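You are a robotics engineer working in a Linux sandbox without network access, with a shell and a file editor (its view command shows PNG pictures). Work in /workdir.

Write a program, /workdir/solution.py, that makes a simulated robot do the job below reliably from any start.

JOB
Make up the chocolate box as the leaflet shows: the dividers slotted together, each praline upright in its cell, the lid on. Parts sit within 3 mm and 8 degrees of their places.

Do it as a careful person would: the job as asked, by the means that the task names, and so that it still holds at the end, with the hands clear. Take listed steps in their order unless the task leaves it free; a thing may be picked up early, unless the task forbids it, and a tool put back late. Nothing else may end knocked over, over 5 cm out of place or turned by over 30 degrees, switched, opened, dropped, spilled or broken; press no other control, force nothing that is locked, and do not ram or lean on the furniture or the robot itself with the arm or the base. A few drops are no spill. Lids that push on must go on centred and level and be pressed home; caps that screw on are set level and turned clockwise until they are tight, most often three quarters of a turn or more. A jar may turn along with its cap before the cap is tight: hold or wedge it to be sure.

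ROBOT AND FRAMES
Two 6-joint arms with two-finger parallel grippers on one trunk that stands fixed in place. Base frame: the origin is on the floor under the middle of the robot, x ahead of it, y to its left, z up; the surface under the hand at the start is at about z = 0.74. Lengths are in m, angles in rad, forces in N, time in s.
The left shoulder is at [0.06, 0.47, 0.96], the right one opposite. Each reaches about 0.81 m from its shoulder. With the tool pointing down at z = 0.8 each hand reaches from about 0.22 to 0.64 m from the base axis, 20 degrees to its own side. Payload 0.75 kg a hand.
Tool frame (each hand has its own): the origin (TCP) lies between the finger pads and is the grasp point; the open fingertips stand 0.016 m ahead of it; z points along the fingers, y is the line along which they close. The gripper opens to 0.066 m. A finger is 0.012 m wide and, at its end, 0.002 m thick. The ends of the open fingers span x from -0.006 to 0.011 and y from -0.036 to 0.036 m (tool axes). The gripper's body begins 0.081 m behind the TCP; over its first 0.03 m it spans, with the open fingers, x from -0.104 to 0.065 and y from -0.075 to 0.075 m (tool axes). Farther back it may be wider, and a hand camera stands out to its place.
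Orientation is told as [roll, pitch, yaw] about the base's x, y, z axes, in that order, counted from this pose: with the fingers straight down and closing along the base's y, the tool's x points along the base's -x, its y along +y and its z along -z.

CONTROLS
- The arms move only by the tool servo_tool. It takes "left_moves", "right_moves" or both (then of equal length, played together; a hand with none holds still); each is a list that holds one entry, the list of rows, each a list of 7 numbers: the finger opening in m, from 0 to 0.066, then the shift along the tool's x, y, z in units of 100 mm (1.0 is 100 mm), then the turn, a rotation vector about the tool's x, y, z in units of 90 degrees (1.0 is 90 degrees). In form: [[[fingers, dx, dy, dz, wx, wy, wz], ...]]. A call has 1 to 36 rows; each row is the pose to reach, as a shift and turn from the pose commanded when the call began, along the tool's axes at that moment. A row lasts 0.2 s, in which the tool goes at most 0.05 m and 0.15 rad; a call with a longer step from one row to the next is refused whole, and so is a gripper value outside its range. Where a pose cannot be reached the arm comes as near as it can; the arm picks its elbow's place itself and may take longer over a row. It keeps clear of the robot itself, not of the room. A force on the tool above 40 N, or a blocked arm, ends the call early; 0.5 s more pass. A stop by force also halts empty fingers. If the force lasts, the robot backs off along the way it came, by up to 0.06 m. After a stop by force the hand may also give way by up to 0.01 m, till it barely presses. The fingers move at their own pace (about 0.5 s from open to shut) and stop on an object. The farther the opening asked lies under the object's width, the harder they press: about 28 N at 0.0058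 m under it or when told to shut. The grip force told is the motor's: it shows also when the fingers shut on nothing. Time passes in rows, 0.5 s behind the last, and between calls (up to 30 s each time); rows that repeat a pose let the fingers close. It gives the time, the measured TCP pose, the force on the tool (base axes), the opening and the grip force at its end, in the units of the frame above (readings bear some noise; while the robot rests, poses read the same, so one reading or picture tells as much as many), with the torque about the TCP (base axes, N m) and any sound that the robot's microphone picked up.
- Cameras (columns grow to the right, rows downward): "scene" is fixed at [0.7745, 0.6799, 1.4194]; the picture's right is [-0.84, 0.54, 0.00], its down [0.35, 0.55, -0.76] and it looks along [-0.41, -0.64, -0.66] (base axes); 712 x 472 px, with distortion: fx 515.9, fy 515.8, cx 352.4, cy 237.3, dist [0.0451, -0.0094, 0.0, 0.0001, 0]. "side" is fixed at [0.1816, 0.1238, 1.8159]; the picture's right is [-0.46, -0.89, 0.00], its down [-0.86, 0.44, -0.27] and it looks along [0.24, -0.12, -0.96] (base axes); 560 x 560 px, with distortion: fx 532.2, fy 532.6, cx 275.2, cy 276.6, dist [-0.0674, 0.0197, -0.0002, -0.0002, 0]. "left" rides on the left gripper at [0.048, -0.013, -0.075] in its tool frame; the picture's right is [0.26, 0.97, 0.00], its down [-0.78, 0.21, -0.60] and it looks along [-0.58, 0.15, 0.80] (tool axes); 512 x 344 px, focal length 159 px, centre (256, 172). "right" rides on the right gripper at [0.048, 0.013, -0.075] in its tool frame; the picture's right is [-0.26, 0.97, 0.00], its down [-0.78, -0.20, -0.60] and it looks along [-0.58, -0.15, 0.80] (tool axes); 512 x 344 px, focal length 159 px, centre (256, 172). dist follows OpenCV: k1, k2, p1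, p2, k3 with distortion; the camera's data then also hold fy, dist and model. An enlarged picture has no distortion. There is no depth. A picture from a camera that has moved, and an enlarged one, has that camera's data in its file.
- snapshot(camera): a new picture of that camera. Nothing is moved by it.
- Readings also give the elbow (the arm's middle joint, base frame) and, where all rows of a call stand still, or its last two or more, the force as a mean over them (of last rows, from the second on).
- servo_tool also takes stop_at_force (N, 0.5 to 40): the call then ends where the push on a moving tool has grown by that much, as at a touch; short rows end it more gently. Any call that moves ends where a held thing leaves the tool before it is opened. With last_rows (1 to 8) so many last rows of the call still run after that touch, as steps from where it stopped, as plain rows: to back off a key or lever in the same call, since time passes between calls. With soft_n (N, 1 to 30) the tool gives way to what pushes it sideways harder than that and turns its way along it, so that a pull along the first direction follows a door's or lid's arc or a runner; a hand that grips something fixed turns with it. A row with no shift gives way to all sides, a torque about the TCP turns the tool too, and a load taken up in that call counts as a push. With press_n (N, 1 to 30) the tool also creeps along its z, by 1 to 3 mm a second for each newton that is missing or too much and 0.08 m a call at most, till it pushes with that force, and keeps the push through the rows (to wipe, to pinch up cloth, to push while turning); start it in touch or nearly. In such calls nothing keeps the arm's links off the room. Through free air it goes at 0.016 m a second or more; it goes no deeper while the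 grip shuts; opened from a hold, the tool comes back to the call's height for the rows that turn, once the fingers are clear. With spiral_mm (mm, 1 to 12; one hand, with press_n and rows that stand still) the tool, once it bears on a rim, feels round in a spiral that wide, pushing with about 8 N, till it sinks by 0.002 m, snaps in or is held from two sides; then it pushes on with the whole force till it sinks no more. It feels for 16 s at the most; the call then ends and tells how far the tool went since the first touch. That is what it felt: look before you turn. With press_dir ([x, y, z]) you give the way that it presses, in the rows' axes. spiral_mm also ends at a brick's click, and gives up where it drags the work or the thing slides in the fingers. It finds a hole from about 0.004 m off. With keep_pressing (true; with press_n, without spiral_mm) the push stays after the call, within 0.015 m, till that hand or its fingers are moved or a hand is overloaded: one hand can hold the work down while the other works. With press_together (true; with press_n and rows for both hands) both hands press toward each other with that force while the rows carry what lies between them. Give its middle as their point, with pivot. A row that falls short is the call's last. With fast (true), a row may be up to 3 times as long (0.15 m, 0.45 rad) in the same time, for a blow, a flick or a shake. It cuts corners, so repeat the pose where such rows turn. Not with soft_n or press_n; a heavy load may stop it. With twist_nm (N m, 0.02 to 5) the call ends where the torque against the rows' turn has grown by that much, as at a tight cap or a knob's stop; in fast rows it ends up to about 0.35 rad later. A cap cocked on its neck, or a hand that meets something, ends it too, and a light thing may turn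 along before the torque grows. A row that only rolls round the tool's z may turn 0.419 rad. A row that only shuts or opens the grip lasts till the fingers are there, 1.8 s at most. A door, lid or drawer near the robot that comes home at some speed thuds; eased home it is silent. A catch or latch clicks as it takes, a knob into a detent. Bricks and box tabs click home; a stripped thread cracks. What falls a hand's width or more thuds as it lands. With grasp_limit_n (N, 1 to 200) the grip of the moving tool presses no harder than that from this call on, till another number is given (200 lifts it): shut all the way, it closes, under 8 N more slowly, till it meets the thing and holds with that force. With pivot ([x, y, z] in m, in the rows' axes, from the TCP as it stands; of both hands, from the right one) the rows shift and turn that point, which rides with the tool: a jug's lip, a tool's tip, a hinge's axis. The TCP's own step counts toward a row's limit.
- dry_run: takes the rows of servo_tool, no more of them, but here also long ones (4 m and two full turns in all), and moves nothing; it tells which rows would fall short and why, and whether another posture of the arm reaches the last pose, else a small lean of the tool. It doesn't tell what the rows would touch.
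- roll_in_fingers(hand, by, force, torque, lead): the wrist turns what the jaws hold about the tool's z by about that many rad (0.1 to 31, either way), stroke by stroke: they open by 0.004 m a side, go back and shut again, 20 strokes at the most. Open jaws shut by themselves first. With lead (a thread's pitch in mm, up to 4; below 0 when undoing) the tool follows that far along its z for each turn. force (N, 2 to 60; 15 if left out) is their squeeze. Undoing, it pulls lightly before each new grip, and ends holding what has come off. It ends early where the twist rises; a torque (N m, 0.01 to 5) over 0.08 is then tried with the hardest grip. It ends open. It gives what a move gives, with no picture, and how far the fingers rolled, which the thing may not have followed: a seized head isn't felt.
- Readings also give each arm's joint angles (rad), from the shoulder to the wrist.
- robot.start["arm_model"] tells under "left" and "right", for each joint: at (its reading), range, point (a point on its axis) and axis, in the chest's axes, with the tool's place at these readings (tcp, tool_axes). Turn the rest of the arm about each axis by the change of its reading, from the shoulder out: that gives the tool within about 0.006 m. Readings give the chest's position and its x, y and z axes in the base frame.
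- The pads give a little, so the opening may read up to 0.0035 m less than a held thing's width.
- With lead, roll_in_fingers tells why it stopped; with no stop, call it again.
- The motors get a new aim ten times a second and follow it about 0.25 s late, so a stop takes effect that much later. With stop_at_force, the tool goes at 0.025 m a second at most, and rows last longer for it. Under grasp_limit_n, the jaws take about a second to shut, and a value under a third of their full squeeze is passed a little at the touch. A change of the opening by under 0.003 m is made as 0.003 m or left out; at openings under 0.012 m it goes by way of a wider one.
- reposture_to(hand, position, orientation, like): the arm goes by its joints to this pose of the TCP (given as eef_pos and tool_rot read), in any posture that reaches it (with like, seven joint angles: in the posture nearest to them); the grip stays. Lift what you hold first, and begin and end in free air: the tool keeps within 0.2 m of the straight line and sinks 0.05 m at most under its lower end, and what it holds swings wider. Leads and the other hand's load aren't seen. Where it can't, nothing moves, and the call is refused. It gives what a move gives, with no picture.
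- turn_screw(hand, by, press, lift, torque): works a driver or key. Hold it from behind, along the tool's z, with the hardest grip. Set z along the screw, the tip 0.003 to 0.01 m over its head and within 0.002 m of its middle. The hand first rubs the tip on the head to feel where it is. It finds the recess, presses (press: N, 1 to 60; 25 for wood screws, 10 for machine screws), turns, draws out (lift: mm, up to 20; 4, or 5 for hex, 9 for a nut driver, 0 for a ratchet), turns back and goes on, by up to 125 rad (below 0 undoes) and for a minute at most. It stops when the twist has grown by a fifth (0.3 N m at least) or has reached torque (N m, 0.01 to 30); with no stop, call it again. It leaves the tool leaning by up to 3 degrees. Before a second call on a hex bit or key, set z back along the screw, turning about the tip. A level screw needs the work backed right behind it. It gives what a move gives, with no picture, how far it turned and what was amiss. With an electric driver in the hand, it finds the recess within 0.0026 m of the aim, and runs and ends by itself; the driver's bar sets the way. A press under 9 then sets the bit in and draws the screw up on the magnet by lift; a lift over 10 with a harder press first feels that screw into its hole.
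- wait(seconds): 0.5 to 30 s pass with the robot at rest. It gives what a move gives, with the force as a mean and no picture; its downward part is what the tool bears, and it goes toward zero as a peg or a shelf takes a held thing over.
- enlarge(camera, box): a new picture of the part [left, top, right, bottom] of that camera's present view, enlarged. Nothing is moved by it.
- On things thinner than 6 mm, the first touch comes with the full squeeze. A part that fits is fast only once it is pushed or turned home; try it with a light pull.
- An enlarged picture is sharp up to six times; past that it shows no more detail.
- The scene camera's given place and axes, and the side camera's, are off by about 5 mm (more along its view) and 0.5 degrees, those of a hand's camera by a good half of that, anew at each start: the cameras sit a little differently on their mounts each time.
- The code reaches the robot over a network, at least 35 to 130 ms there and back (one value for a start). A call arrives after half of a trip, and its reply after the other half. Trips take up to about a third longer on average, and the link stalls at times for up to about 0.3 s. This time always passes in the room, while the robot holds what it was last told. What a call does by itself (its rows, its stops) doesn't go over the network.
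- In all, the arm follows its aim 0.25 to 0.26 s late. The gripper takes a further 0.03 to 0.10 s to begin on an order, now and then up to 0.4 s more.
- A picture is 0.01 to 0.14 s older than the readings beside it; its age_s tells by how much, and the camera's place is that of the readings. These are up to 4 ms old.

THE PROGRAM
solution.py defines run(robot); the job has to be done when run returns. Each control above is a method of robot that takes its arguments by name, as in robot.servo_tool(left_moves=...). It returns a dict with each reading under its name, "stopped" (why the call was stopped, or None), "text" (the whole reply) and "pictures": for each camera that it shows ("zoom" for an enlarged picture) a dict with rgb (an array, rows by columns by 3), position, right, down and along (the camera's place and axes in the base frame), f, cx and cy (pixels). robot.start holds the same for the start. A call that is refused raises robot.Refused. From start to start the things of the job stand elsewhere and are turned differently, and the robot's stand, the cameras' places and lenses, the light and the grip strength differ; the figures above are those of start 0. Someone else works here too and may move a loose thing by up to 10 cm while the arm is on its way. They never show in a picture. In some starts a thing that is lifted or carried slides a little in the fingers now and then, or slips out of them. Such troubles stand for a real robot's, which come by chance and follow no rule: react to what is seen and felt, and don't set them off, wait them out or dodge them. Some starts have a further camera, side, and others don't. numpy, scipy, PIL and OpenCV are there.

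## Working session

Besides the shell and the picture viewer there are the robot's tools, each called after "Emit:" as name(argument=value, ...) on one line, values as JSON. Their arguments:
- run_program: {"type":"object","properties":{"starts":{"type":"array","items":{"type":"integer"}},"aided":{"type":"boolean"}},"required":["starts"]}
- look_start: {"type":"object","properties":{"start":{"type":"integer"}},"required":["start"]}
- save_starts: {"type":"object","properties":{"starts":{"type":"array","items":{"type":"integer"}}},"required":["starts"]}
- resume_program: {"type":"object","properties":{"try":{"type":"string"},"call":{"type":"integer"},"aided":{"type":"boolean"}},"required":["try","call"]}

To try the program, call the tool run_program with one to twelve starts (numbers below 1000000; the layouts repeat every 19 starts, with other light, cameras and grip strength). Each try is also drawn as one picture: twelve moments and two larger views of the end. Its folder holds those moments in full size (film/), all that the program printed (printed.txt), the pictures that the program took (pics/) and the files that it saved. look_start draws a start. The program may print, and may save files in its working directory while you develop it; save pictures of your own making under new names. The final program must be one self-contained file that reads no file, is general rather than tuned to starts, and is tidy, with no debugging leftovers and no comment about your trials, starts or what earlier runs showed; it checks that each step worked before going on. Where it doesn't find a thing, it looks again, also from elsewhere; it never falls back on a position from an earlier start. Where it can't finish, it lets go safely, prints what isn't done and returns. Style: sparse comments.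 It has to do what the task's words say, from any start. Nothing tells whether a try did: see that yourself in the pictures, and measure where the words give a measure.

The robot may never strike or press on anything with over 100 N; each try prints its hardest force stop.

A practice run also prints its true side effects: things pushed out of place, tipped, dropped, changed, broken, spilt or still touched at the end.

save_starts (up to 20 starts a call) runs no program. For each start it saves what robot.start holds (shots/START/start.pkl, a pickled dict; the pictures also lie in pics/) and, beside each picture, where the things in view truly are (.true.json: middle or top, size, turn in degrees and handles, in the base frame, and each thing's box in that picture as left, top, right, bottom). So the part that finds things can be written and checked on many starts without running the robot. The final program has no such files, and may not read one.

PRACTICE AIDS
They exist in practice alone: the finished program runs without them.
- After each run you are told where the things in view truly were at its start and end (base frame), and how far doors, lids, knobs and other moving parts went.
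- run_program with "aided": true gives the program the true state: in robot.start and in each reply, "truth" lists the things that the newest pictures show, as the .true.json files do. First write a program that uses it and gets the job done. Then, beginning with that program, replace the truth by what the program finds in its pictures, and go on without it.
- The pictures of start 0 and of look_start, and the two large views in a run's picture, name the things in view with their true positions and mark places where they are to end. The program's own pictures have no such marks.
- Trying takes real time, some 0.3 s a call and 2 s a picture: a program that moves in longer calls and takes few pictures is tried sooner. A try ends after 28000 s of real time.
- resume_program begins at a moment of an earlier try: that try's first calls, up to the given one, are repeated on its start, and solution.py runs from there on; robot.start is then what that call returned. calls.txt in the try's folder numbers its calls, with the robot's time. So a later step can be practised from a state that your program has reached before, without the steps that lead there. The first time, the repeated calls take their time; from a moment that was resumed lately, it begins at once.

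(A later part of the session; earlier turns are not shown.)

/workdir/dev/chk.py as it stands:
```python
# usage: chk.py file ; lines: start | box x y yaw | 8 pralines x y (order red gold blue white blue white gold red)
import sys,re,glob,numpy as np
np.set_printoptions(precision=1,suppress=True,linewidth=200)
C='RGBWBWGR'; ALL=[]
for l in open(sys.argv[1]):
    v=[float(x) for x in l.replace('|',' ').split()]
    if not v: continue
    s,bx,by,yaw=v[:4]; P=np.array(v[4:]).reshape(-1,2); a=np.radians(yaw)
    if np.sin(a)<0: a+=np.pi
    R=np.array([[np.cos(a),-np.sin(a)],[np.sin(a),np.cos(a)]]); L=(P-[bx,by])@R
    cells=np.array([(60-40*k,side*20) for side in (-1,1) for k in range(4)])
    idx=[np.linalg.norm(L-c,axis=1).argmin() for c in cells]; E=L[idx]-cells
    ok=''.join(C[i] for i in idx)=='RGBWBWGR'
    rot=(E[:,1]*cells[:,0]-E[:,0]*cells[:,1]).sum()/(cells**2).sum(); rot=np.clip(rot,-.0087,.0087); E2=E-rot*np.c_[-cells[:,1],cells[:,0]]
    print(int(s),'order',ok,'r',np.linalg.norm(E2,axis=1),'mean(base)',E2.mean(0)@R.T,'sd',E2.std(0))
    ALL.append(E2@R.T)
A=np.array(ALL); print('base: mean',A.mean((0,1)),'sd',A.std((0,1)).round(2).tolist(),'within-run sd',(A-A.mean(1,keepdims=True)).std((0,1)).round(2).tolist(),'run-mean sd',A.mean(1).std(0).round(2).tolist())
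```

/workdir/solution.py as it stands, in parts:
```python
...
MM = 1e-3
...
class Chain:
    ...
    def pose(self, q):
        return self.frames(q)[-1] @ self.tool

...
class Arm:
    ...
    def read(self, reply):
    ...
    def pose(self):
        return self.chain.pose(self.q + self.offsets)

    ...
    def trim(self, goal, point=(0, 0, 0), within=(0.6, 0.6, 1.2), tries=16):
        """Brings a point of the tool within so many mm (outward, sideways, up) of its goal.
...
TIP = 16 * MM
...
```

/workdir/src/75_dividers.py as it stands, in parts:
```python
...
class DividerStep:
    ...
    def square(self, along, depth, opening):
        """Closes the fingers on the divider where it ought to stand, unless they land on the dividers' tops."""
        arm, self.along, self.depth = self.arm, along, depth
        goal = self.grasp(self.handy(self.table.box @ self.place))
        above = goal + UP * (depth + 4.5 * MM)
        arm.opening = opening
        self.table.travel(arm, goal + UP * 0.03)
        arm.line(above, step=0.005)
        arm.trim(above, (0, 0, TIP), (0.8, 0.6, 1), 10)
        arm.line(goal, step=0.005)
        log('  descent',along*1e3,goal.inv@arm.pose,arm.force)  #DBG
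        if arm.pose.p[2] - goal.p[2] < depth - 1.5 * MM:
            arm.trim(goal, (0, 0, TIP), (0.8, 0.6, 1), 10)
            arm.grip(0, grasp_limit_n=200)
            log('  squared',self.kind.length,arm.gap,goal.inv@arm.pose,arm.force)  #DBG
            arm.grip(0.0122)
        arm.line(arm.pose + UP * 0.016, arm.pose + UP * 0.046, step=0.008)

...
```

```bash
cd /workdir && python3 - <<'E'
p='src/75_dividers.py'; s=open(p).read()
a="""        if arm.pose.p[2] - goal.p[2] < depth - 1.5 * MM:
            arm.trim(goal, (0, 0, TIP), (0.8, 0.6, 1), 10)
"""
b="""        if arm.pose.p[2] - goal.p[2] < depth - 2.2 * MM:
            arm.trim(goal, (0, 0, TIP), (0.8, 0.6, 1), 7)
"""
assert a in s
open(p,'w').write(s.replace(a,b))
E
cp -r src src_v19 && python3 build.py final && awk 'length>125' solution.py; grep -n "DBG\|log(\|keep(\|dump(\|open(" solution.py; cp solution.py final_v5.py; diff final_v4.py final_v5.py; python3 -m pyflakes solution.py 2>&1 | head
```

```text
2367 lines
107:    log = np.log(rgb + 12.0)
129:    lit = np.log(rgb[rgb.min(-1) >= np.median(rgb.min(-1))] + 12.0)
754:    change = np.log((rgb + 12.0) / ground)
784:    colours = np.log(np.dstack(overhead(views, TABLE, *[lambda rgb, k=k: rgb[..., k] for k in range(3)])) + 12)
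1619c1619
<         """Closes the fingers on the divider where it ought to stand."""
---
>         """Closes the fingers on the divider where it ought to stand, unless they land on the dividers' tops."""
1621a1622
>         above = goal + UP * (depth + 4.5 * MM)
1624,1628c1625,1631
<         for pose in (goal + UP * (depth + 4.5 * MM), goal):
<             arm.line(pose, step=0.005)
<             arm.trim(pose, (0, 0, TIP), (0.8, 0.6, 1), 10)
<         arm.grip(0, grasp_limit_n=200)
<         arm.grip(0.0122)
---
>         arm.line(above, step=0.005)
>         arm.trim(above, (0, 0, TIP), (0.8, 0.6, 1), 10)
>         arm.line(goal, step=0.005)
>         if arm.pose.p[2] - goal.p[2] < depth - 2.2 * MM:
>             arm.trim(goal, (0, 0, TIP), (0.8, 0.6, 1), 7)
>             arm.grip(0, grasp_limit_n=200)
>             arm.grip(0.0122)
1633c1636
<         for _ in range(3):
---
>         for along in (12, 13.5, 12):
1637,1638c1640
<             self.square(10 * MM, 4.5 * MM, 0.0122)
< 
---
>             self.square(along * MM, 4.5 * MM, 0.0122)
2320c2322
<         for tolerance in np.linspace(2.3, 3.2, 6) * MM:
---
>         for tolerance in np.array([2.1, 2.1, 2.1, 2.4, 2.7, 3]) * MM:
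python3.13: No module named pyflakes
```

Emit:
run_program(starts=[275,276,277,278,279,280,281,282,283,284,285,286])

```text
start 275: the program ran to its end; ended at 822 s after 723 calls; force stops 0; side effects: none; picture: runs/062_start275/film.png
truly, at the start (base frame, m): chocolate box middle [0.505, 0.096, 0.755], turned 133.0 degrees; long divider middle [0.573, 0.339, 0.756], turned -91.0 degrees; short divider middle [0.504, 0.42, 0.756], turned -91.0 degrees; short divider middle [0.502, 0.3, 0.756], turned -91.0 degrees; short divider middle [0.437, 0.291, 0.756], turned -91.0 degrees; red praline middle [0.464, -0.34, 0.756], turned 32.0 degrees; gold praline middle [0.513, -0.177, 0.756], turned -78.0 degrees; blue praline middle [0.577, -0.276, 0.757], turned -1.0 degrees; white praline middle [0.381, -0.178, 0.756], turned 135.0 degrees; blue praline middle [0.415, -0.28, 0.757], turned -95.0 degrees; white praline middle [0.293, -0.08, 0.756], turned -100.0 degrees; gold praline middle [0.48, -0.126, 0.756], turned 30.0 degrees; red praline middle [0.517, -0.251, 0.756], turned 105.0 degrees; chocolate box lid middle [0.338, 0.328, 0.765], turned -91.0 degrees; chocolate box parts board middle [0.439, -0.205, 0.743], turned -88.0 degrees; chocolate box parts board middle [0.458, 0.361, 0.746], turned -91.0 degrees
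truly, at the end (base frame, m): chocolate box middle [0.321, 0.032, 0.755], turned 92.0 degrees; long divider middle [0.321, 0.032, 0.753], turned -89.0 degrees; short divider middle [0.321, 0.033, 0.753], turned -179.0 degrees; short divider middle [0.322, -0.008, 0.753], turned -178.0 degrees; short divider middle [0.321, 0.073, 0.754], turned -178.0 degrees; red praline middle [0.34, 0.093, 0.753], turned 78.0 degrees; gold praline middle [0.34, 0.054, 0.753], turned -61.0 degrees; blue praline middle [0.301, 0.091, 0.754], turned 92.0 degrees; white praline middle [0.343, -0.026, 0.753], turned 137.0 degrees; blue praline middle [0.342, 0.013, 0.754], turned -84.0 degrees; white praline middle [0.302, 0.052, 0.753], turned -143.0 degrees; gold praline middle [0.303, 0.012, 0.753], turned 31.0 degrees; red praline middle [0.303, -0.029, 0.753], turned 121.0 degrees; chocolate box lid middle [0.322, 0.032, 0.776], turned -88.0 degrees; chocolate box parts board middle [0.461, 0.361, 0.746], turned -91.0 degrees; chocolate box parts board middle [0.439, -0.205, 0.743], turned -88.0 degrees
The chocolate box is made up.

start 276: the program ran to its end; ended at 1167 s after 916 calls; force stops 0; side effects: none; picture: runs/062_start276/film.png
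truly, at the start (base frame, m): chocolate box middle [0.496, 0.033, 0.755], turned 158.0 degrees; long divider middle [0.563, 0.32, 0.756], turned -90.0 degrees; short divider middle [0.493, 0.4, 0.756], turned -90.0 degrees; short divider middle [0.493, 0.28, 0.756], turned -90.0 degrees; short divider middle [0.428, 0.27, 0.756], turned -90.0 degrees; red praline middle [0.357, -0.128, 0.756], turned -83.0 degrees; gold praline middle [0.494, -0.342, 0.756], turned 117.0 degrees; blue praline middle [0.259, -0.131, 0.75], turned 100.0 degrees; white praline middle [0.294, -0.336, 0.756], turned 144.0 degrees; blue praline middle [0.454, -0.073, 0.75], turned 12.0 degrees; white praline middle [0.441, -0.372, 0.756], turned 130.0 degrees; gold praline middle [0.407, -0.294, 0.756], turned 79.0 degrees; red praline middle [0.574, -0.185, 0.756], turned -117.0 degrees; chocolate box lid middle [0.359, 0.414, 0.765], turned 73.0 degrees; chocolate box parts board middle [0.439, -0.243, 0.743], turned -89.0 degrees; chocolate box parts board middle [0.448, 0.34, 0.746], turned -90.0 degrees
truly, at the end (base frame, m): chocolate box middle [0.323, 0.002, 0.755], turned 89.0 degrees; long divider middle [0.323, 0.002, 0.753], turned -91.0 degrees; short divider middle [0.323, 0.002, 0.753], turned 179.0 degrees; short divider middle [0.324, 0.042, 0.754], turned 180.0 degrees; short divider middle [0.322, -0.038, 0.753], turned 179.0 degrees; red praline middle [0.345, 0.061, 0.753], turned -72.0 degrees; gold praline middle [0.304, -0.019, 0.753], turned 148.0 degrees; blue praline middle [0.342, -0.02, 0.754], turned 75.0 degrees; white praline middle [0.343, -0.06, 0.753], turned 157.0 degrees; blue praline middle [0.305, 0.061, 0.754], turned -119.0 degrees; white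 praline middle [0.304, 0.022, 0.753], turned -111.0 degrees; gold praline middle [0.344, 0.022, 0.753], turned 93.0 degrees; red praline middle [0.301, -0.057, 0.753], turned -19.0 degrees; chocolate box lid middle [0.323, 0.003, 0.776], turned -91.0 degrees; chocolate box parts board middle [0.444, 0.34, 0.746], turned -90.0 degrees; chocolate box parts board middle [0.439, -0.243, 0.743], turned -89.0 degrees
Backing off: stopped in row 4 (right hand): the held thing left the tool.
The chocolate box is made up.

start 277: the program ran to its end; ended at 748 s after 596 calls; force stops 0; side effects: none; picture: runs/062_start277/film.png
truly, at the start (base frame, m): chocolate box middle [0.428, 0.14, 0.755], turned -126.0 degrees; long divider middle [0.516, 0.431, 0.756], turned -79.0 degrees; short divider middle [0.432, 0.496, 0.756], turned -79.0 degrees; short divider middle [0.455, 0.378, 0.756], turned -79.0 degrees; short divider middle [0.393, 0.356, 0.756], turned -79.0 degrees; red praline middle [0.558, 0.012, 0.754], turned -88.0 degrees; gold praline middle [0.312, -0.265, 0.756], turned -143.0 degrees; blue praline middle [0.399, -0.248, 0.757], turned 4.0 degrees; white praline middle [0.31, -0.035, 0.756], turned 141.0 degrees; blue praline middle [0.363, -0.205, 0.757], turned -176.0 degrees; white praline middle [0.473, -0.224, 0.756], turned -6.0 degrees; gold praline middle [0.472, -0.013, 0.756], turned 63.0 degrees; red praline middle [0.274, -0.144, 0.756], turned 13.0 degrees; chocolate box lid middle [0.302, 0.51, 0.765], turned 91.0 degrees; chocolate box parts board middle [0.407, -0.14, 0.743], turned -88.0 degrees; chocolate box parts board middle [0.4, 0.429, 0.746], turned -79.0 degrees
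truly, at the end (base frame, m): chocolate box middle [0.313, 0.081, 0.755], turned 149.0 degrees; long divider middle [0.314, 0.08, 0.753], turned -31.0 degrees; short divider middle [0.314, 0.081, 0.754], turned 59.0 degrees; short divider middle [0.348, 0.06, 0.754], turned 59.0 degrees; short divider middle [0.28, 0.101, 0.753], turned 59.0 degrees; red praline middle [0.356, 0.032, 0.753], turned -74.0 degrees; gold praline middle [0.306, 0.108, 0.753], turned -128.0 degrees; blue praline middle [0.252, 0.093, 0.754], turned 78.0 degrees; white praline middle [0.286, 0.074, 0.753], turned 170.0 degrees; blue praline middle [0.342, 0.087, 0.754], turned -163.0 degrees; white praline middle [0.376, 0.066, 0.753], turned 8.0 degrees; gold praline middle [0.321, 0.053, 0.753], turned 76.0 degrees; red praline middle [0.273, 0.128, 0.753], turned 12.0 degrees; chocolate box lid middle [0.313, 0.081, 0.776], turned -31.0 degrees; chocolate box parts board middle [0.405, 0.43, 0.746], turned -79.0 degrees; chocolate box parts board middle [0.407, -0.14, 0.743], turned -88.0 degrees
The chocolate box is made up.

start 278: the program ran to its end; ended at 817 s after 661 calls; force stops 0; side effects: none; picture: runs/062_start278/film.png
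truly, at the start (base frame, m): chocolate box middle [0.456, 0.142, 0.755], turned 141.0 degrees; long divider middle [0.567, 0.371, 0.756], turned -90.0 degrees; short divider middle [0.497, 0.452, 0.756], turned -90.0 degrees; short divider middle [0.497, 0.332, 0.756], turned -90.0 degrees; short divider middle [0.431, 0.322, 0.756], turned -90.0 degrees; red praline middle [0.39, -0.164, 0.756], turned 112.0 degrees; gold praline middle [0.607, -0.147, 0.752], turned 84.0 degrees; blue praline middle [0.508, -0.042, 0.757], turned 135.0 degrees; white praline middle [0.409, -0.325, 0.752], turned -66.0 degrees; blue praline middle [0.394, -0.087, 0.757], turned -176.0 degrees; white praline middle [0.548, -0.233, 0.756], turned 88.0 degrees; gold praline middle [0.481, -0.282, 0.756], turned 4.0 degrees; red praline middle [0.531, -0.087, 0.756], turned 53.0 degrees; chocolate box lid middle [0.354, 0.393, 0.765], turned -90.0 degrees; chocolate box parts board middle [0.436, -0.155, 0.743], turned -92.0 degrees; chocolate box parts board middle [0.452, 0.392, 0.746], turned -90.0 degrees
truly, at the end (base frame, m): chocolate box middle [0.359, 0.064, 0.755], turned 150.0 degrees; long divider middle [0.358, 0.063, 0.754], turned -30.0 degrees; short divider middle [0.359, 0.063, 0.753], turned 58.0 degrees; short divider middle [0.393, 0.043, 0.754], turned 59.0 degrees; short divider middle [0.323, 0.083, 0.753], turned 60.0 degrees; red praline middle [0.316, 0.11, 0.753], turned 142.0 degrees; gold praline middle [0.367, 0.036, 0.753], turned -119.0 degrees; blue praline middle [0.297, 0.076, 0.754], turned -179.0 degrees; white praline middle [0.333, 0.057, 0.753], turned 77.0 degrees; blue praline middle [0.386, 0.072, 0.754], turned -162.0 degrees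; white praline middle [0.421, 0.052, 0.753], turned 105.0 degrees; gold praline middle [0.352, 0.092, 0.753], turned 35.0 degrees; red praline middle [0.402, 0.016, 0.753], turned -16.0 degrees; chocolate box lid middle [0.358, 0.063, 0.776], turned -30.0 degrees; chocolate box parts board middle [0.449, 0.392, 0.746], turned -91.0 degrees; chocolate box parts board middle [0.436, -0.155, 0.743], turned -92.0 degrees
Backing off: stopped in row 5 (right hand): the held thing left the tool.
The chocolate box is made up.

start 279: the program ran to its end; ended at 746 s after 602 calls; force stops 0; side effects: none; picture: runs/062_start279/film.png
truly, at the start (base frame, m): chocolate box middle [0.482, 0.147, 0.755], turned 25.0 degrees; long divider middle [0.575, 0.392, 0.756], turned -90.0 degrees; short divider middle [0.505, 0.472, 0.756], turned -90.0 degrees; short divider middle [0.505, 0.352, 0.756], turned -90.0 degrees; short divider middle [0.439, 0.342, 0.756], turned -90.0 degrees; red praline middle [0.604, -0.107, 0.754], turned -56.0 degrees; gold praline middle [0.555, -0.226, 0.756], turned 55.0 degrees; blue praline middle [0.299, -0.034, 0.757], turned 84.0 degrees; white praline middle [0.443, -0.068, 0.756], turned -75.0 degrees; blue praline middle [0.429, -0.226, 0.757], turned 112.0 degrees; white praline middle [0.506, -0.07, 0.756], turned 106.0 degrees; gold praline middle [0.338, -0.261, 0.756], turned -3.0 degrees; red praline middle [0.453, -0.284, 0.756], turned -46.0 degrees; chocolate box lid middle [0.383, 0.506, 0.765], turned 72.0 degrees; chocolate box parts board middle [0.446, -0.156, 0.743], turned -91.0 degrees; chocolate box parts board middle [0.46, 0.412, 0.746], turned -90.0 degrees
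truly, at the end (base frame, m): chocolate box middle [0.363, 0.069, 0.755], turned -31.0 degrees; long divider middle [0.363, 0.069, 0.753], turned -30.0 degrees; short divider middle [0.363, 0.07, 0.753], turned 58.0 degrees; short divider middle [0.397, 0.049, 0.754], turned 59.0 degrees; short divider middle [0.329, 0.089, 0.754], turned 59.0 degrees; red praline middle [0.404, 0.021, 0.753], turned -39.0 degrees; gold praline middle [0.37, 0.042, 0.753], turned 84.0 degrees; blue praline middle [0.301, 0.082, 0.754], turned 99.0 degrees; white praline middle [0.425, 0.056, 0.753], turned -76.0 degrees; blue praline middle [0.39, 0.076, 0.754], turned 138.0 degrees; white praline middle [0.336, 0.063, 0.753], turned 120.0 degrees; gold praline middle [0.356, 0.097, 0.753], turned 43.0 degrees; red praline middle [0.32, 0.118, 0.753], turned 10.0 degrees; chocolate box lid middle [0.362, 0.07, 0.776], turned -31.0 degrees; chocolate box parts board middle [0.46, 0.412, 0.746], turned -90.0 degrees; chocolate box parts board middle [0.445, -0.157, 0.743], turned -91.0 degrees
The chocolate box is made up.

start 280: the program ran to its end; ended at 869 s after 728 calls; force stops 0; side effects: none; picture: runs/062_start280/film.png
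truly, at the start (base frame, m): chocolate box middle [0.506, 0.0, 0.755], turned 168.0 degrees; long divider middle [0.562, 0.222, 0.756], turned -90.0 degrees; short divider middle [0.491, 0.301, 0.756], turned -90.0 degrees; short divider middle [0.492, 0.181, 0.756], turned -90.0 degrees; short divider middle [0.427, 0.171, 0.756], turned -90.0 degrees; red praline middle [0.3, -0.305, 0.754], turned 68.0 degrees; gold praline middle [0.547, -0.299, 0.756], turned 96.0 degrees; blue praline middle [0.496, -0.467, 0.757], turned -166.0 degrees; white praline middle [0.578, -0.218, 0.756], turned 145.0 degrees; blue praline middle [0.448, -0.289, 0.757], turned -24.0 degrees; white praline middle [0.461, -0.398, 0.756], turned 42.0 degrees; gold praline middle [0.301, -0.25, 0.753], turned -170.0 degrees; red praline middle [0.337, -0.193, 0.756], turned 91.0 degrees; chocolate box lid middle [0.411, 0.367, 0.765], turned 84.0 degrees; chocolate box parts board middle [0.459, -0.333, 0.743], turned -91.0 degrees; chocolate box parts board middle [0.447, 0.241, 0.746], turned -90.0 degrees
truly, at the end (base frame, m): chocolate box middle [0.319, 0.006, 0.755], turned 90.0 degrees; long divider middle [0.319, 0.006, 0.753], turned -90.0 degrees; short divider middle [0.319, 0.046, 0.753], turned -180.0 degrees; short divider middle [0.319, 0.006, 0.753], turned 180.0 degrees; short divider middle [0.319, -0.034, 0.754], turned 180.0 degrees; red praline middle [0.299, -0.054, 0.753], turned 106.0 degrees; gold praline middle [0.34, 0.025, 0.753], turned 123.0 degrees; blue praline middle [0.301, 0.066, 0.754], turned -47.0 degrees; white praline middle [0.3, 0.027, 0.753], turned -111.0 degrees; blue praline middle [0.339, -0.015, 0.754], turned -8.0 degrees;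 white praline middle [0.34, -0.055, 0.753], turned 71.0 degrees; gold praline middle [0.299, -0.015, 0.753], turned -136.0 degrees; red praline middle [0.34, 0.067, 0.753], turned 90.0 degrees; chocolate box lid middle [0.319, 0.006, 0.776], turned -90.0 degrees; chocolate box parts board middle [0.459, -0.333, 0.743], turned -91.0 degrees; chocolate box parts board middle [0.452, 0.241, 0.746], turned -89.0 degrees
The chocolate box is made up.

start 281: the program ran to its end; ended at 839 s after 674 calls; force stops 0; side effects: none; picture: runs/062_start281/film.png
truly, at the start (base frame, m): chocolate box middle [0.475, 0.146, 0.755], turned -54.0 degrees; long divider middle [0.563, 0.42, 0.756], turned -90.0 degrees; short divider middle [0.493, 0.5, 0.756], turned -90.0 degrees; short divider middle [0.493, 0.38, 0.756], turned -90.0 degrees; short divider middle [0.428, 0.37, 0.756], turned -90.0 degrees; red praline middle [0.454, -0.141, 0.756], turned -175.0 degrees; gold praline middle [0.516, -0.061, 0.756], turned -81.0 degrees; blue praline middle [0.473, -0.265, 0.757], turned 0.0 degrees; white praline middle [0.429, -0.269, 0.756], turned -166.0 degrees; blue praline middle [0.345, -0.084, 0.757], turned -169.0 degrees; white praline middle [0.567, -0.067, 0.756], turned -76.0 degrees; gold praline middle [0.314, 0.015, 0.752], turned 179.0 degrees; red praline middle [0.411, 0.004, 0.754], turned -44.0 degrees; chocolate box lid middle [0.35, 0.44, 0.765], turned -90.0 degrees; chocolate box parts board middle [0.429, -0.145, 0.743], turned -91.0 degrees; chocolate box parts board middle [0.448, 0.44, 0.746], turned -90.0 degrees
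truly, at the end (base frame, m): chocolate box middle [0.346, 0.094, 0.755], turned -45.0 degrees; long divider middle [0.345, 0.095, 0.753], turned -46.0 degrees; short divider middle [0.373, 0.066, 0.753], turned -135.0 degrees; short divider middle [0.346, 0.094, 0.754], turned 45.0 degrees; short divider middle [0.317, 0.123, 0.753], turned 45.0 degrees; red praline middle [0.318, 0.151, 0.753], turned -152.0 degrees; gold praline middle [0.346, 0.123, 0.753], turned -52.0 degrees; blue praline middle [0.374, 0.094, 0.754], turned 15.0 degrees; white praline middle [0.402, 0.066, 0.753], turned -156.0 degrees; blue praline middle [0.289, 0.122, 0.754], turned -138.0 degrees; white praline middle [0.317, 0.094, 0.753], turned -46.0 degrees; gold praline middle [0.346, 0.066, 0.753], turned 135.0 degrees; red praline middle [0.373, 0.037, 0.753], turned -128.0 degrees; chocolate box lid middle [0.345, 0.094, 0.776], turned -45.0 degrees; chocolate box parts board middle [0.451, 0.44, 0.746], turned -90.0 degrees; chocolate box parts board middle [0.429, -0.145, 0.743], turned -91.0 degrees
Backing off: stopped in row 4 (right hand): the held thing left the tool.
The chocolate box is made up.

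start 282: the program ran to its end; ended at 787 s after 656 calls; force stops 0; side effects: none; picture: runs/062_start282/film.png
truly, at the start (base frame, m): chocolate box middle [0.522, 0.086, 0.755], turned 147.0 degrees; long divider middle [0.55, 0.314, 0.756], turned -99.0 degrees; short divider middle [0.494, 0.404, 0.756], turned -99.0 degrees; short divider middle [0.475, 0.285, 0.756], turned -99.0 degrees; short divider middle [0.409, 0.285, 0.756], turned -99.0 degrees; red praline middle [0.496, -0.109, 0.756], turned -31.0 degrees; gold praline middle [0.403, -0.293, 0.756], turned 30.0 degrees; blue praline middle [0.426, -0.34, 0.757], turned -130.0 degrees; white praline middle [0.308, -0.102, 0.756], turned -29.0 degrees; blue praline middle [0.448, -0.207, 0.757], turned 30.0 degrees; white praline middle [0.52, -0.225, 0.756], turned -176.0 degrees; gold praline middle [0.528, -0.271, 0.756], turned 79.0 degrees; red praline middle [0.574, -0.297, 0.756], turned 78.0 degrees; chocolate box lid middle [0.382, 0.475, 0.765], turned -135.0 degrees; chocolate box parts board middle [0.455, -0.225, 0.743], turned -87.0 degrees; chocolate box parts board middle [0.44, 0.351, 0.746], turned -99.0 degrees
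truly, at the end (base frame, m): chocolate box middle [0.311, 0.027, 0.755], turned 89.0 degrees; long divider middle [0.311, 0.027, 0.753], turned -91.0 degrees; short divider middle [0.311, 0.027, 0.754], turned -1.0 degrees; short divider middle [0.31, -0.013, 0.753], turned 178.0 degrees; short divider middle [0.312, 0.066, 0.753], turned 179.0 degrees; red praline middle [0.291, -0.032, 0.753], turned -31.0 degrees; gold praline middle [0.333, 0.046, 0.753], turned 44.0 degrees; blue praline middle [0.331, 0.005, 0.754], turned -101.0 degrees; white praline middle [0.331, -0.032, 0.753], turned -45.0 degrees; blue praline middle [0.292, 0.089, 0.754], turned 105.0 degrees; white praline middle [0.292, 0.047, 0.753], turned -177.0 degrees; gold praline middle [0.291, 0.007, 0.753], turned 92.0 degrees; red praline middle [0.332, 0.086, 0.753], turned 122.0 degrees; chocolate box lid middle [0.312, 0.027, 0.776], turned -91.0 degrees; chocolate box parts board middle [0.436, 0.352, 0.746], turned -99.0 degrees; chocolate box parts board middle [0.455, -0.225, 0.743], turned -87.0 degrees
The chocolate box is made up.

start 283: the program ran to its end; ended at 724 s after 585 calls; force stops 0; side effects: none; picture: runs/062_start283/film.png
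truly, at the start (base frame, m): chocolate box middle [0.468, 0.045, 0.755], turned -76.0 degrees; long divider middle [0.515, 0.274, 0.756], turned -90.0 degrees; short divider middle [0.444, 0.354, 0.756], turned -90.0 degrees; short divider middle [0.445, 0.234, 0.756], turned -90.0 degrees; short divider middle [0.381, 0.223, 0.756], turned -90.0 degrees; red praline middle [0.391, -0.405, 0.756], turned -91.0 degrees; gold praline middle [0.355, -0.149, 0.756], turned 134.0 degrees; blue praline middle [0.391, -0.323, 0.757], turned 24.0 degrees; white praline middle [0.269, -0.178, 0.756], turned -49.0 degrees; blue praline middle [0.501, -0.304, 0.757], turned -111.0 degrees; white praline middle [0.466, -0.378, 0.756], turned -84.0 degrees; gold praline middle [0.522, -0.177, 0.756], turned -111.0 degrees; red praline middle [0.454, -0.214, 0.756], turned -31.0 degrees; chocolate box lid middle [0.373, 0.399, 0.765], turned 83.0 degrees; chocolate box parts board middle [0.396, -0.278, 0.743], turned -93.0 degrees; chocolate box parts board middle [0.4, 0.293, 0.746], turned -90.0 degrees
truly, at the end (base frame, m): chocolate box middle [0.296, 0.027, 0.755], turned -67.0 degrees; long divider middle [0.296, 0.027, 0.754], turned -67.0 degrees; short divider middle [0.281, 0.064, 0.753], turned 23.0 degrees; short divider middle [0.297, 0.027, 0.753], turned 26.0 degrees; short divider middle [0.312, -0.01, 0.753], turned 23.0 degrees; red praline middle [0.292, 0.091, 0.753], turned -21.0 degrees; gold praline middle [0.306, 0.054, 0.753], turned 157.0 degrees; blue praline middle [0.323, 0.017, 0.754], turned 61.0 degrees; white praline middle [0.337, -0.021, 0.753], turned -42.0 degrees; blue praline middle [0.256, 0.075, 0.754], turned -58.0 degrees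; white praline middle [0.273, 0.038, 0.753], turned -33.0 degrees; gold praline middle [0.286, 0.001, 0.753], turned -118.0 degrees; red praline middle [0.303, -0.035, 0.753], turned 7.0 degrees; chocolate box lid middle [0.296, 0.028, 0.776], turned -67.0 degrees; chocolate box parts board middle [0.4, 0.294, 0.746], turned -90.0 degrees; chocolate box parts board middle [0.396, -0.278, 0.743], turned -93.0 degrees
The chocolate box is made up.

start 284: the program ran to its end; ended at 775 s after 648 calls; force stops 0; side effects: none; picture: runs/062_start284/film.png
truly, at the start (base frame, m): chocolate box middle [0.489, 0.162, 0.755], turned 78.0 degrees; long divider middle [0.556, 0.43, 0.756], turned -89.0 degrees; short divider middle [0.485, 0.509, 0.756], turned -89.0 degrees; short divider middle [0.487, 0.389, 0.756], turned -89.0 degrees; short divider middle [0.422, 0.378, 0.756], turned -89.0 degrees; red praline middle [0.383, -0.045, 0.756], turned 37.0 degrees; gold praline middle [0.434, -0.232, 0.756], turned 74.0 degrees; blue praline middle [0.53, -0.025, 0.757], turned 117.0 degrees; white praline middle [0.469, -0.029, 0.756], turned -58.0 degrees; blue praline middle [0.322, 0.029, 0.75], turned -91.0 degrees; white praline middle [0.333, -0.275, 0.756], turned 135.0 degrees; gold praline middle [0.557, -0.154, 0.756], turned -17.0 degrees; red praline middle [0.443, 0.01, 0.75], turned 117.0 degrees; chocolate box lid middle [0.34, 0.374, 0.765], turned -101.0 degrees; chocolate box parts board middle [0.423, -0.144, 0.743], turned -91.0 degrees; chocolate box parts board middle [0.441, 0.448, 0.746], turned -89.0 degrees
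truly, at the end (base frame, m): chocolate box middle [0.359, 0.084, 0.755], turned 149.0 degrees; long divider middle [0.359, 0.085, 0.753], turned -31.0 degrees; short divider middle [0.393, 0.064, 0.753], turned -121.0 degrees; short divider middle [0.359, 0.084, 0.753], turned 59.0 degrees; short divider middle [0.325, 0.105, 0.753], turned 60.0 degrees; red praline middle [0.318, 0.132, 0.753], turned 53.0 degrees; gold praline middle [0.352, 0.113, 0.753], turned 104.0 degrees; blue praline middle [0.386, 0.092, 0.754], turned 133.0 degrees; white praline middle [0.332, 0.078, 0.753], turned -44.0 degrees; blue praline middle [0.297, 0.1, 0.754], turned 101.0 degrees; white praline middle [0.422, 0.072, 0.753], turned 165.0 degrees; gold praline middle [0.367, 0.057, 0.753], turned 13.0 degrees; red praline middle [0.4, 0.036, 0.753], turned 72.0 degrees; chocolate box lid middle [0.358, 0.085, 0.776], turned -31.0 degrees; chocolate box parts board middle [0.437, 0.448, 0.746], turned -89.0 degrees; chocolate box parts board middle [0.423, -0.144, 0.743], turned -91.0 degrees
The chocolate box is made up.

start 285: the program ran to its end; ended at 840 s after 645 calls; force stops 0; side effects: none; picture: runs/062_start285/film.png
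truly, at the start (base frame, m): chocolate box middle [0.457, 0.015, 0.755], turned -112.0 degrees; long divider middle [0.558, 0.287, 0.756], turned -102.0 degrees; short divider middle [0.507, 0.38, 0.756], turned -102.0 degrees; short divider middle [0.482, 0.263, 0.756], turned -102.0 degrees; short divider middle [0.416, 0.267, 0.756], turned -102.0 degrees; red praline middle [0.374, -0.179, 0.756], turned -118.0 degrees; gold praline middle [0.29, -0.151, 0.753], turned -178.0 degrees; blue praline middle [0.31, -0.217, 0.757], turned -153.0 degrees; white praline middle [0.507, -0.338, 0.756], turned 77.0 degrees; blue praline middle [0.583, -0.221, 0.757], turned -34.0 degrees; white praline middle [0.521, -0.279, 0.756], turned 93.0 degrees; gold praline middle [0.326, -0.328, 0.756], turned 179.0 degrees; red praline middle [0.418, -0.289, 0.756], turned 136.0 degrees; chocolate box lid middle [0.354, 0.351, 0.765], turned -102.0 degrees; chocolate box parts board middle [0.456, -0.265, 0.743], turned -77.0 degrees
truly, at the end (base frame, m): chocolate box middle [0.313, 0.029, 0.755], turned -89.0 degrees; long divider middle [0.313, 0.03, 0.753], turned -89.0 degrees; short divider middle [0.313, 0.029, 0.753], turned 1.0 degrees; short divider middle [0.314, -0.01, 0.753], turned -179.0 degrees; short divider middle [0.312, 0.069, 0.753], turned -179.0 degrees; red praline middle [0.332, 0.09, 0.753], turned -86.0 degrees; gold praline middle [0.294, 0.009, 0.753], turned 125.0 degrees; blue praline middle [0.333, 0.009, 0.754], turned -151.0 degrees; white praline middle [0.334, -0.03, 0.753], turned 108.0 degrees; blue praline middle [0.293, 0.087, 0.754], turned 42.0 degrees; white praline middle [0.294, 0.049, 0.753], turned 108.0 degrees; gold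 praline middle [0.333, 0.05, 0.753], turned -166.0 degrees; red praline middle [0.295, -0.032, 0.753], turned 151.0 degrees; chocolate box lid middle [0.313, 0.03, 0.776], turned -89.0 degrees; chocolate box parts board middle [0.451, 0.331, 0.746], turned -102.0 degrees; chocolate box parts board middle [0.456, -0.265, 0.743], turned -77.0 degrees
The chocolate box is made up.

start 286: the program ran to its end; ended at 789 s after 672 calls; force stops 0; side effects: none; picture: runs/062_start286/film.png
truly, at the start (base frame, m): chocolate box middle [0.522, 0.037, 0.755], turned 97.0 degrees; long divider middle [0.621, 0.271, 0.756], turned -90.0 degrees; short divider middle [0.551, 0.351, 0.756], turned -90.0 degrees; short divider middle [0.551, 0.231, 0.756], turned -90.0 degrees; short divider middle [0.486, 0.221, 0.756], turned -90.0 degrees; red praline middle [0.489, -0.145, 0.75], turned 105.0 degrees; gold praline middle [0.549, -0.206, 0.756], turned -149.0 degrees; blue praline middle [0.435, -0.294, 0.757], turned 80.0 degrees; white praline middle [0.358, -0.25, 0.756], turned 101.0 degrees; blue praline middle [0.5, -0.248, 0.757], turned 15.0 degrees; white praline middle [0.557, -0.425, 0.756], turned 144.0 degrees; gold praline middle [0.415, -0.351, 0.756], turned 154.0 degrees; red praline middle [0.41, -0.233, 0.756], turned 51.0 degrees; chocolate box lid middle [0.424, 0.406, 0.765], turned -96.0 degrees; chocolate box parts board middle [0.506, 0.291, 0.746], turned -90.0 degrees; chocolate box parts board middle [0.507, -0.302, 0.743], turned -89.0 degrees
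truly, at the end (base frame, m): chocolate box middle [0.365, 0.047, 0.755], turned 90.0 degrees; long divider middle [0.365, 0.047, 0.753], turned -90.0 degrees; short divider middle [0.365, 0.047, 0.753], turned -180.0 degrees; short divider middle [0.365, 0.008, 0.754], turned -180.0 degrees; short divider middle [0.365, 0.087, 0.753], turned -180.0 degrees; red praline middle [0.346, -0.013, 0.753], turned 106.0 degrees; gold praline middle [0.347, 0.027, 0.753], turned -149.0 degrees; blue praline middle [0.385, 0.028, 0.754], turned 95.0 degrees; white praline middle [0.385, -0.013, 0.753], turned 117.0 degrees; blue praline middle [0.345, 0.107, 0.754], turned 106.0 degrees; white praline middle [0.346, 0.067, 0.753], turned -128.0 degrees; gold praline middle [0.385, 0.067, 0.753], turned -162.0 degrees; red praline middle [0.384, 0.107, 0.753], turned 96.0 degrees; chocolate box lid middle [0.366, 0.047, 0.776], turned -90.0 degrees; chocolate box parts board middle [0.507, -0.302, 0.743], turned -89.0 degrees; chocolate box parts board middle [0.505, 0.292, 0.746], turned -90.0 degrees
The chocolate box is made up.
```

```bash
cd /workdir && cat > dev/r062.txt <<'E'
275 321 32 92 | 340 93 340 54 301 91 343 -26 342 13 302 52 303 12 303 -29
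276 323 2 89 | 345 61 304 -19 342 -20 343 -60 305 61 304 22 344 22 301 -57
277 313 81 149 | 356 32 306 108 252 93 286 74 342 87 376 66 321 53 273 128
278 359 64 150 | 316 110 367 36 297 76 333 57 386 72 421 52 352 92 402 16
279 363 69 -31 | 404 21 370 42 301 82 425 56 390 76 336 63 356 97 320 118
280 319 6 90 | 299 -54 340 25 301 66 300 27 339 -15 340 -55 299 -15 340 67
281 346 94 -45 | 318 151 346 123 374 94 402 66 289 122 317 94 346 66 373 37
282 311 27 89 | 291 -32 333 46 331 5 331 -32 292 89 292 47 291 7 332 86
283 296 27 -67 | 292 91 306 54 323 17 337 -21 256 75 273 38 286 1 303 -35
284 359 84 149 | 318 132 352 113 386 92 332 78 297 100 422 72 367 57 400 36
285 313 29 -89 | 332 90 294 9 333 9 334 -30 293 87 294 49 333 50 295 -32
286 365 47 90 | 346 -13 347 27 385 28 385 -13 345 107 346 67 385 67 384 107
E
python3 dev/chk.py dev/r062.txt; cmp solution.py final_v5.py && echo same; cat runs/062_start*/printed.txt | sort | uniq -c
```

```text
275 order True r [0.8 1.5 0.6 1.5 1.7 1.6 1.5 0.6] mean(base) [0.8 0.5] sd [0.7 0.7]
276 order True r [0.7 0.7 1.6 2.1 1.6 0.7 2.1 0.7] mean(base) [ 0.5 -0.8] sd [0.8 0.7]
277 order True r [1.6 0.4 1.9 1.9 1.7 0.4 1.2 2. ] mean(base) [ 1.  -0.9] sd [0.6 0.3]
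278 order True r [1.1 0.9 0.5 0.2 0.2 1.4 0.9 1.2] mean(base) [ 0.2 -0.1] sd [0.5 0.7]
279 order True r [2.  0.6 0.4 0.3 0.3 1.1 0.4 0.6] mean(base) [-0.2  0.4] sd [0.6 0.5]
280 order True r [1.3 1.2 0.8 1.7 1.5 1.2 1.2 0.6] mean(base) [ 0.8 -0.3] sd [0.8 0.5]
281 order True r [0.3 0.7 0.3 0.7 0.8 0.7 0.3 1.1] mean(base) [-0.4  0.1] sd [0.2 0.5]
282 order True r [0.7 1.8 1.7 1.6 1.7 0.8 0.4 1.2] mean(base) [0.6 0. ] sd [1.1 0.5]
283 order True r [1.2 1.1 1.1 0.7 1.6 3.2 0.8 2.5] mean(base) [1.  0.5] sd [0.6 1.2]
284 order True r [0.2 1.6 1.2 2.1 2.3 1.  1.2 0.2] mean(base) [0.3 1. ] sd [0.7 0.7]
285 order True r [0.6 0.7 0.5 0.6 2.  1.4 0.7 1.1] mean(base) [ 0.5 -0. ] sd [0.8 0.6]
286 order True r [0.5 0.2 0.8 0.5 0.5 1.2 1.8 0.5] mean(base) [0.4 0.1] sd [0.3 0.8]
base: mean [0.4 0.1] sd [0.79, 0.84] within-run sd [0.67, 0.68] run-mean sd [0.42, 0.5]
same
      2 Backing off: stopped in row 4 (right hand): the held thing left the tool.
      1 Backing off: stopped in row 5 (right hand): the held thing left the tool.
     12 The chocolate box is made up.
```

View /workdir/runs/062_start276/film.png

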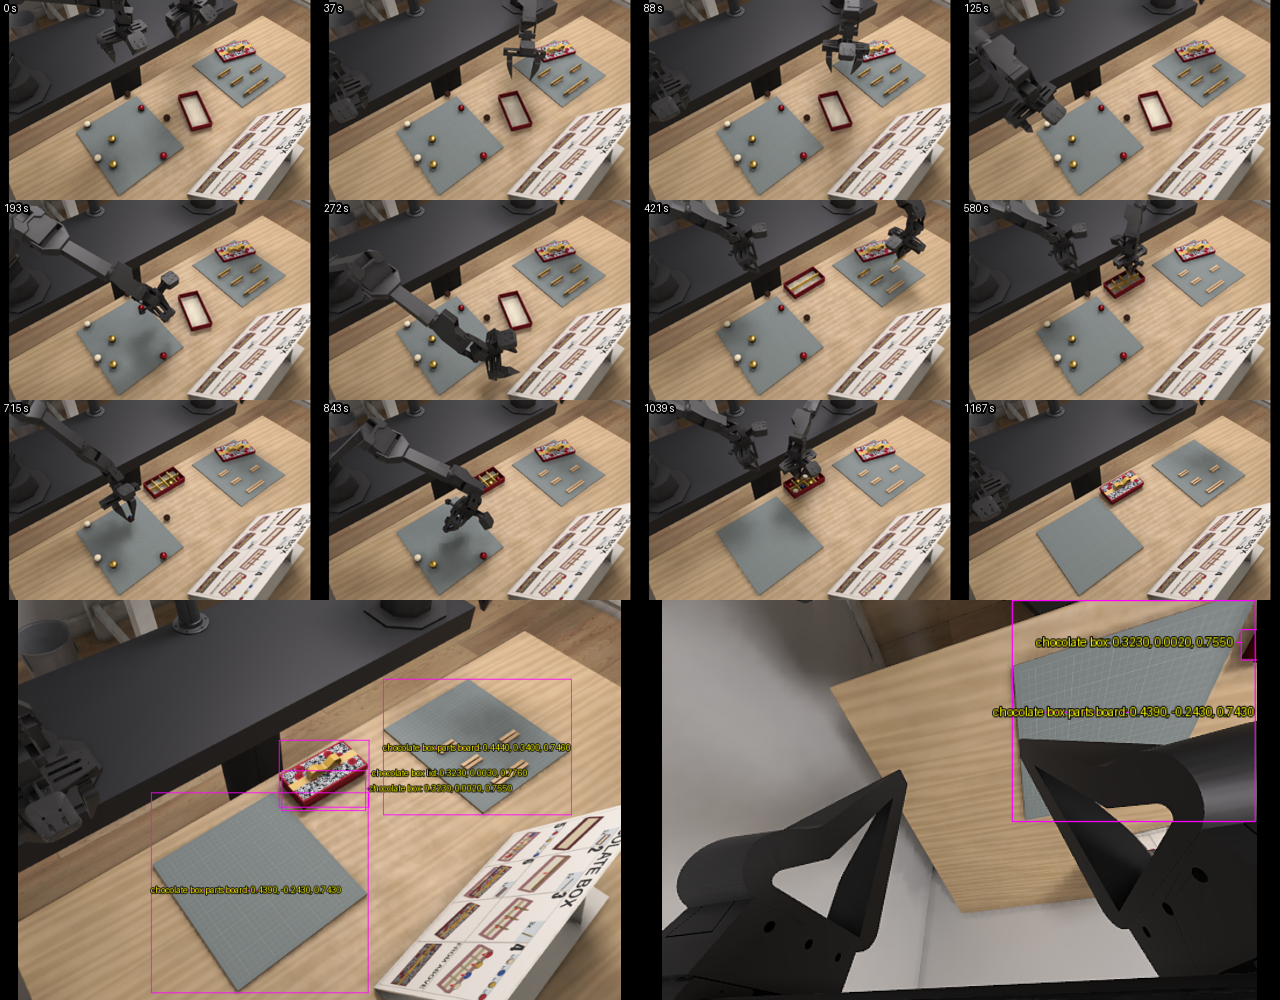

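```bash
cd /workdir && ls dev | tr '\n' ' '; echo; ls runs/062_start283 runs/062_start283/film; ls runs/062_start283/pics | wc -l; tail -120 runs/062_start283/calls.txt | cut -c1-110; cat dev/hdr.py
```

```text
b.py b1.py b2.py b3.py b4.py b5.py b6.py b7.py b8.py base0.py cal.pkl chk.py cramp.py cramp2.py cup4.pkl dbg.py e1.py e2.py e30.py e31.py e32.py e33.py e34.py e35.py e36.py e37.py e60.py e61.py e62.py e63.py e70.py e71.py e72.py e_alike.py e_b2.py e_behind.py e_cramp.py e_fish.py e_lid.py e_lid2.py e_lid3.py e_long.py e_mask.py e_roll.py e_run.py e_square.py e_tidy.py e_tidy2.py e_tint.py ed.py ex.pkl fl.py hdr.py held.pkl held5.pkl held_res0.pkl held_res1.pkl kin0.py l1.py l2.py l3.py lean.py lg.sh lid.pkl m0.py mk_ex.py mk_held.py mk_lid.py mont.py mouth.py n1.py n2.py n3.py off.py p1.py p2.py p3.py p4.py p5.py p6.py p7.py p8.py q1.py q2.py r027.txt r035.txt r037.txt r040.txt r041.txt r043.txt r050.txt r052.txt r055.txt r060.txt r062.txt see.py st.py st.sh st2.py st3.py sw11.pkl sw15.pkl t1.py t2.py t3.py t4.py t41.py t5.py t6.py t7.py t8.py t_cup.py t_cup2.py t_cup3.py t_cup4.py t_cup5.py t_dark.py t_held.py t_held2.py t_held3.py t_held4.py t_held5.py t_lid.py t_lid2.py t_lid3.py t_lid4.py t_n.py t_s.py t_s2.py t_s3.py t_stray0.py t_stray1.py t_stray2.py tb.py tint.pkl u1.py u2.py u3.py u4.py u5.py u6.py u7.py v1.py v2.py vis0.py w1.py w2.py w3.py x1.py x10.py x11.py x12.py x13.py x2.py x20.py x21.py x22.py x23.py x24.py x25.py x26.py x27.py x3.py x4.py x5.py x6.py x7.py x8.py x9.py 
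runs/062_start283:
calls.txt
film
film.png
pics
printed.txt
solution.py

runs/062_start283/film:
00_0s.png
01_21s.png
02_62s.png
03_86s.png
04_115s.png
05_178s.png
06_228s.png
07_315s.png
08_388s.png
09_483s.png
10_663s.png
11_724s.png
382
466 577.7 s servo_tool
467 577.9 s enlarge
468 579.5 s servo_tool
469 580.8 s servo_tool
470 583.1 s servo_tool
471 584.8 s servo_tool
472 585.6 s servo_tool
473 590.7 s servo_tool
474 591.5 s servo_tool
475 591.6 s enlarge
476 591.9 s enlarge
477 593.3 s servo_tool
478 594.2 s servo_tool
479 595.4 s servo_tool
480 596.7 s servo_tool
481 598.0 s servo_tool
482 599.0 s servo_tool
483 599.1 s enlarge
484 599.4 s enlarge
485 600.9 s servo_tool
486 603.6 s servo_tool
487 604.6 s servo_tool
488 604.7 s enlarge
489 606.2 s servo_tool
490 607.5 s servo_tool
491 608.4 s servo_tool
492 610.4 s servo_tool
493 612.0 s servo_tool
494 612.9 s servo_tool
495 616.1 s servo_tool
496 616.9 s servo_tool
497 617.1 s enlarge
498 617.2 s enlarge
499 618.5 s servo_tool
500 620.0 s servo_tool
501 620.8 s servo_tool
502 621.6 s servo_tool
503 622.4 s servo_tool
504 623.2 s servo_tool
505 624.6 s servo_tool
506 625.9 s servo_tool
507 626.9 s servo_tool
508 627.0 s enlarge
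509 627.2 s enlarge
510 629.0 s servo_tool
511 631.4 s servo_tool
512 632.5 s servo_tool
513 632.6 s enlarge
514 634.3 s servo_tool
515 635.3 s servo_tool
516 636.1 s servo_tool
517 638.5 s servo_tool
518 640.2 s servo_tool
519 641.0 s servo_tool
520 643.6 s servo_tool
521 644.5 s servo_tool
522 644.6 s enlarge
523 644.8 s enlarge
524 646.4 s servo_tool
525 647.8 s servo_tool
526 648.6 s servo_tool
527 649.4 s servo_tool
528 650.2 s servo_tool
529 651.1 s servo_tool
530 651.9 s servo_tool
531 653.2 s servo_tool
532 654.5 s servo_tool
533 655.5 s servo_tool
534 655.6 s enlarge
535 655.8 s enlarge
536 656.8 s servo_tool
537 658.4 s servo_tool
538 662.1 s servo_tool
539 662.9 s servo_tool
540 663.0 s enlarge
541 663.3 s enlarge
542 665.2 s servo_tool
543 665.3 s enlarge
544 665.5 s enlarge
545 667.6 s servo_tool
546 667.8 s enlarge
547 668.0 s enlarge
548 669.5 s servo_tool
549 672.3 s servo_tool
550 672.5 s enlarge
551 672.7 s enlarge
552 675.0 s servo_tool
553 675.1 s enlarge
554 675.3 s enlarge
555 679.1 s servo_tool
556 679.2 s snapshot
557 682.7 s servo_tool
558 682.8 s enlarge
559 685.9 s servo_tool
560 686.8 s servo_tool
561 686.9 s enlarge
562 688.7 s servo_tool
563 689.8 s servo_tool
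564 691.8 s servo_tool
565 692.6 s servo_tool
566 698.8 s servo_tool
567 699.6 s servo_tool
568 699.7 s enlarge
569 699.9 s enlarge
570 701.6 s servo_tool
571 701.7 s enlarge
572 701.8 s enlarge
573 702.8 s servo_tool
574 704.2 s servo_tool
575 707.9 s servo_tool
576 709.9 s servo_tool
577 711.1 s servo_tool
578 712.0 s servo_tool
579 712.8 s servo_tool
580 714.4 s servo_tool
581 715.3 s servo_tool
582 716.5 s servo_tool
583 716.6 s enlarge
584 720.7 s servo_tool
585 723.8 s servo_tool
import pickle,time
np.set_printoptions(suppress=True,linewidth=200,precision=2)
GM=[];LAG=[];TRIM=[];PICS=[];LOG=[]
Pose.__repr__=lambda s:'<%s %s>'%((s.p*1e3).round(1),np.degrees(turn_of(s.R)).round(1))
def log(*a):
    LOG.append(' '.join(str(round(x,3)) if isinstance(x,float) else str(x) for x in a))
    try: open('log.txt','a').write(LOG[-1]+'\n')
    except Exception: pass
def _name(s):
    s=list(s)
    return [k for k,v in globals().items() if k.isupper() and (isinstance(v,list) or hasattr(v,'parts')) and k not in('PICS','LOG') and len(list(v))>1 and list(v)[0] is s[0]][:1]
def keep(view,items=(),fits=()):
    PICS[view.n].setdefault('drawn',[]).append(dict(pose=(view.pose.p,view.pose.R),items=[(_name(s),p.p,p.R) for s,p in items],marks=[e for f in fits for v,P,e,n in getattr(f,'marks',[]) if v is view]))
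def dump(c,**kw):
    pickle.dump(dict(pics=PICS,lag=LAG,log=LOG,cal=[(a.offsets,a.mount.p,a.mount.R) for a in c.arms],box=c.box and (c.box.p,c.box.R),**kw),open('z.pkl','wb'))
def _truth(table):
    try: return table.robot.snapshot(camera='scene').get('truth') if 'truth' in table.robot.start else None
    except Exception: return None
def true_miss(table,colour,place):
    T=_truth(table)
    if not T: return ''
    b=[t for t in T if t['name']=='chocolate box']
    if not b: return 'nobox'
    B=turned_like(flat(*b[0]['centre'][:2],TABLE,b[0]['yaw']*DEG),table.box); B=flat(*B.p,B.yaw+np.clip(wrap(table.box.yaw-B.yaw),-.4*DEG,.4*DEG))
    P=[(B.inv@np.array(t['centre'])-place.p,t['tilt']) for t in T if 'praline' in t['name']]
    p=min(P,key=lambda p:norm(p[0][:2]),default=None)
    S=[round(wrap(t['yaw']-b[0]['yaw']-90,180)) for t in T if 'short' in t['name'] and norm(np.array(t['centre'])-b[0]['centre'])<.06]
    return 'TRUE',p and ((p[0][:2]*1e3).round(1).tolist(),p[1]),S
def true_lid(table):
    return [(t['centre'],t['yaw'],t['tilt']) for t in _truth(table) or [] if t['name'] in('chocolate box','chocolate box lid')]
def true_stray(table,views,colours):
    T=_truth(table); out=None
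    b=[t for t in T or [] if t['name']=='chocolate box']
    if b:
        B=turned_like(flat(*b[0]['centre'][:2],TABLE,b[0]['yaw']*DEG),table.box); B=flat(*B.p,B.yaw+np.clip(wrap(table.box.yaw-B.yaw),-.4*DEG,.4*DEG))
        out=[(t['name'][:4],(B.inv@np.array(t['centre'])*1e3).round().tolist(),t['tilt']) for t in T if 'praline' in t['name']]
        out=[o for o in out if abs(o[1][0])<130 and abs(o[1][1])<90 and all(norm(np.array(o[1])*MM-at.p)>.008 for s,at in table.packed if s in PRALINE.values())]
    PICS[views[0].n]['stray']=dict(ns=[v.n for v in views],poses=[(v.pose.p,v.pose.R) for v in views],colours=colours,packed=[(_name(s) or [c for c in PRALINE if PRALINE[c] is s],at.p,at.R) for s,at in table.packed],truth=out)
    return 'TRUE',out
```

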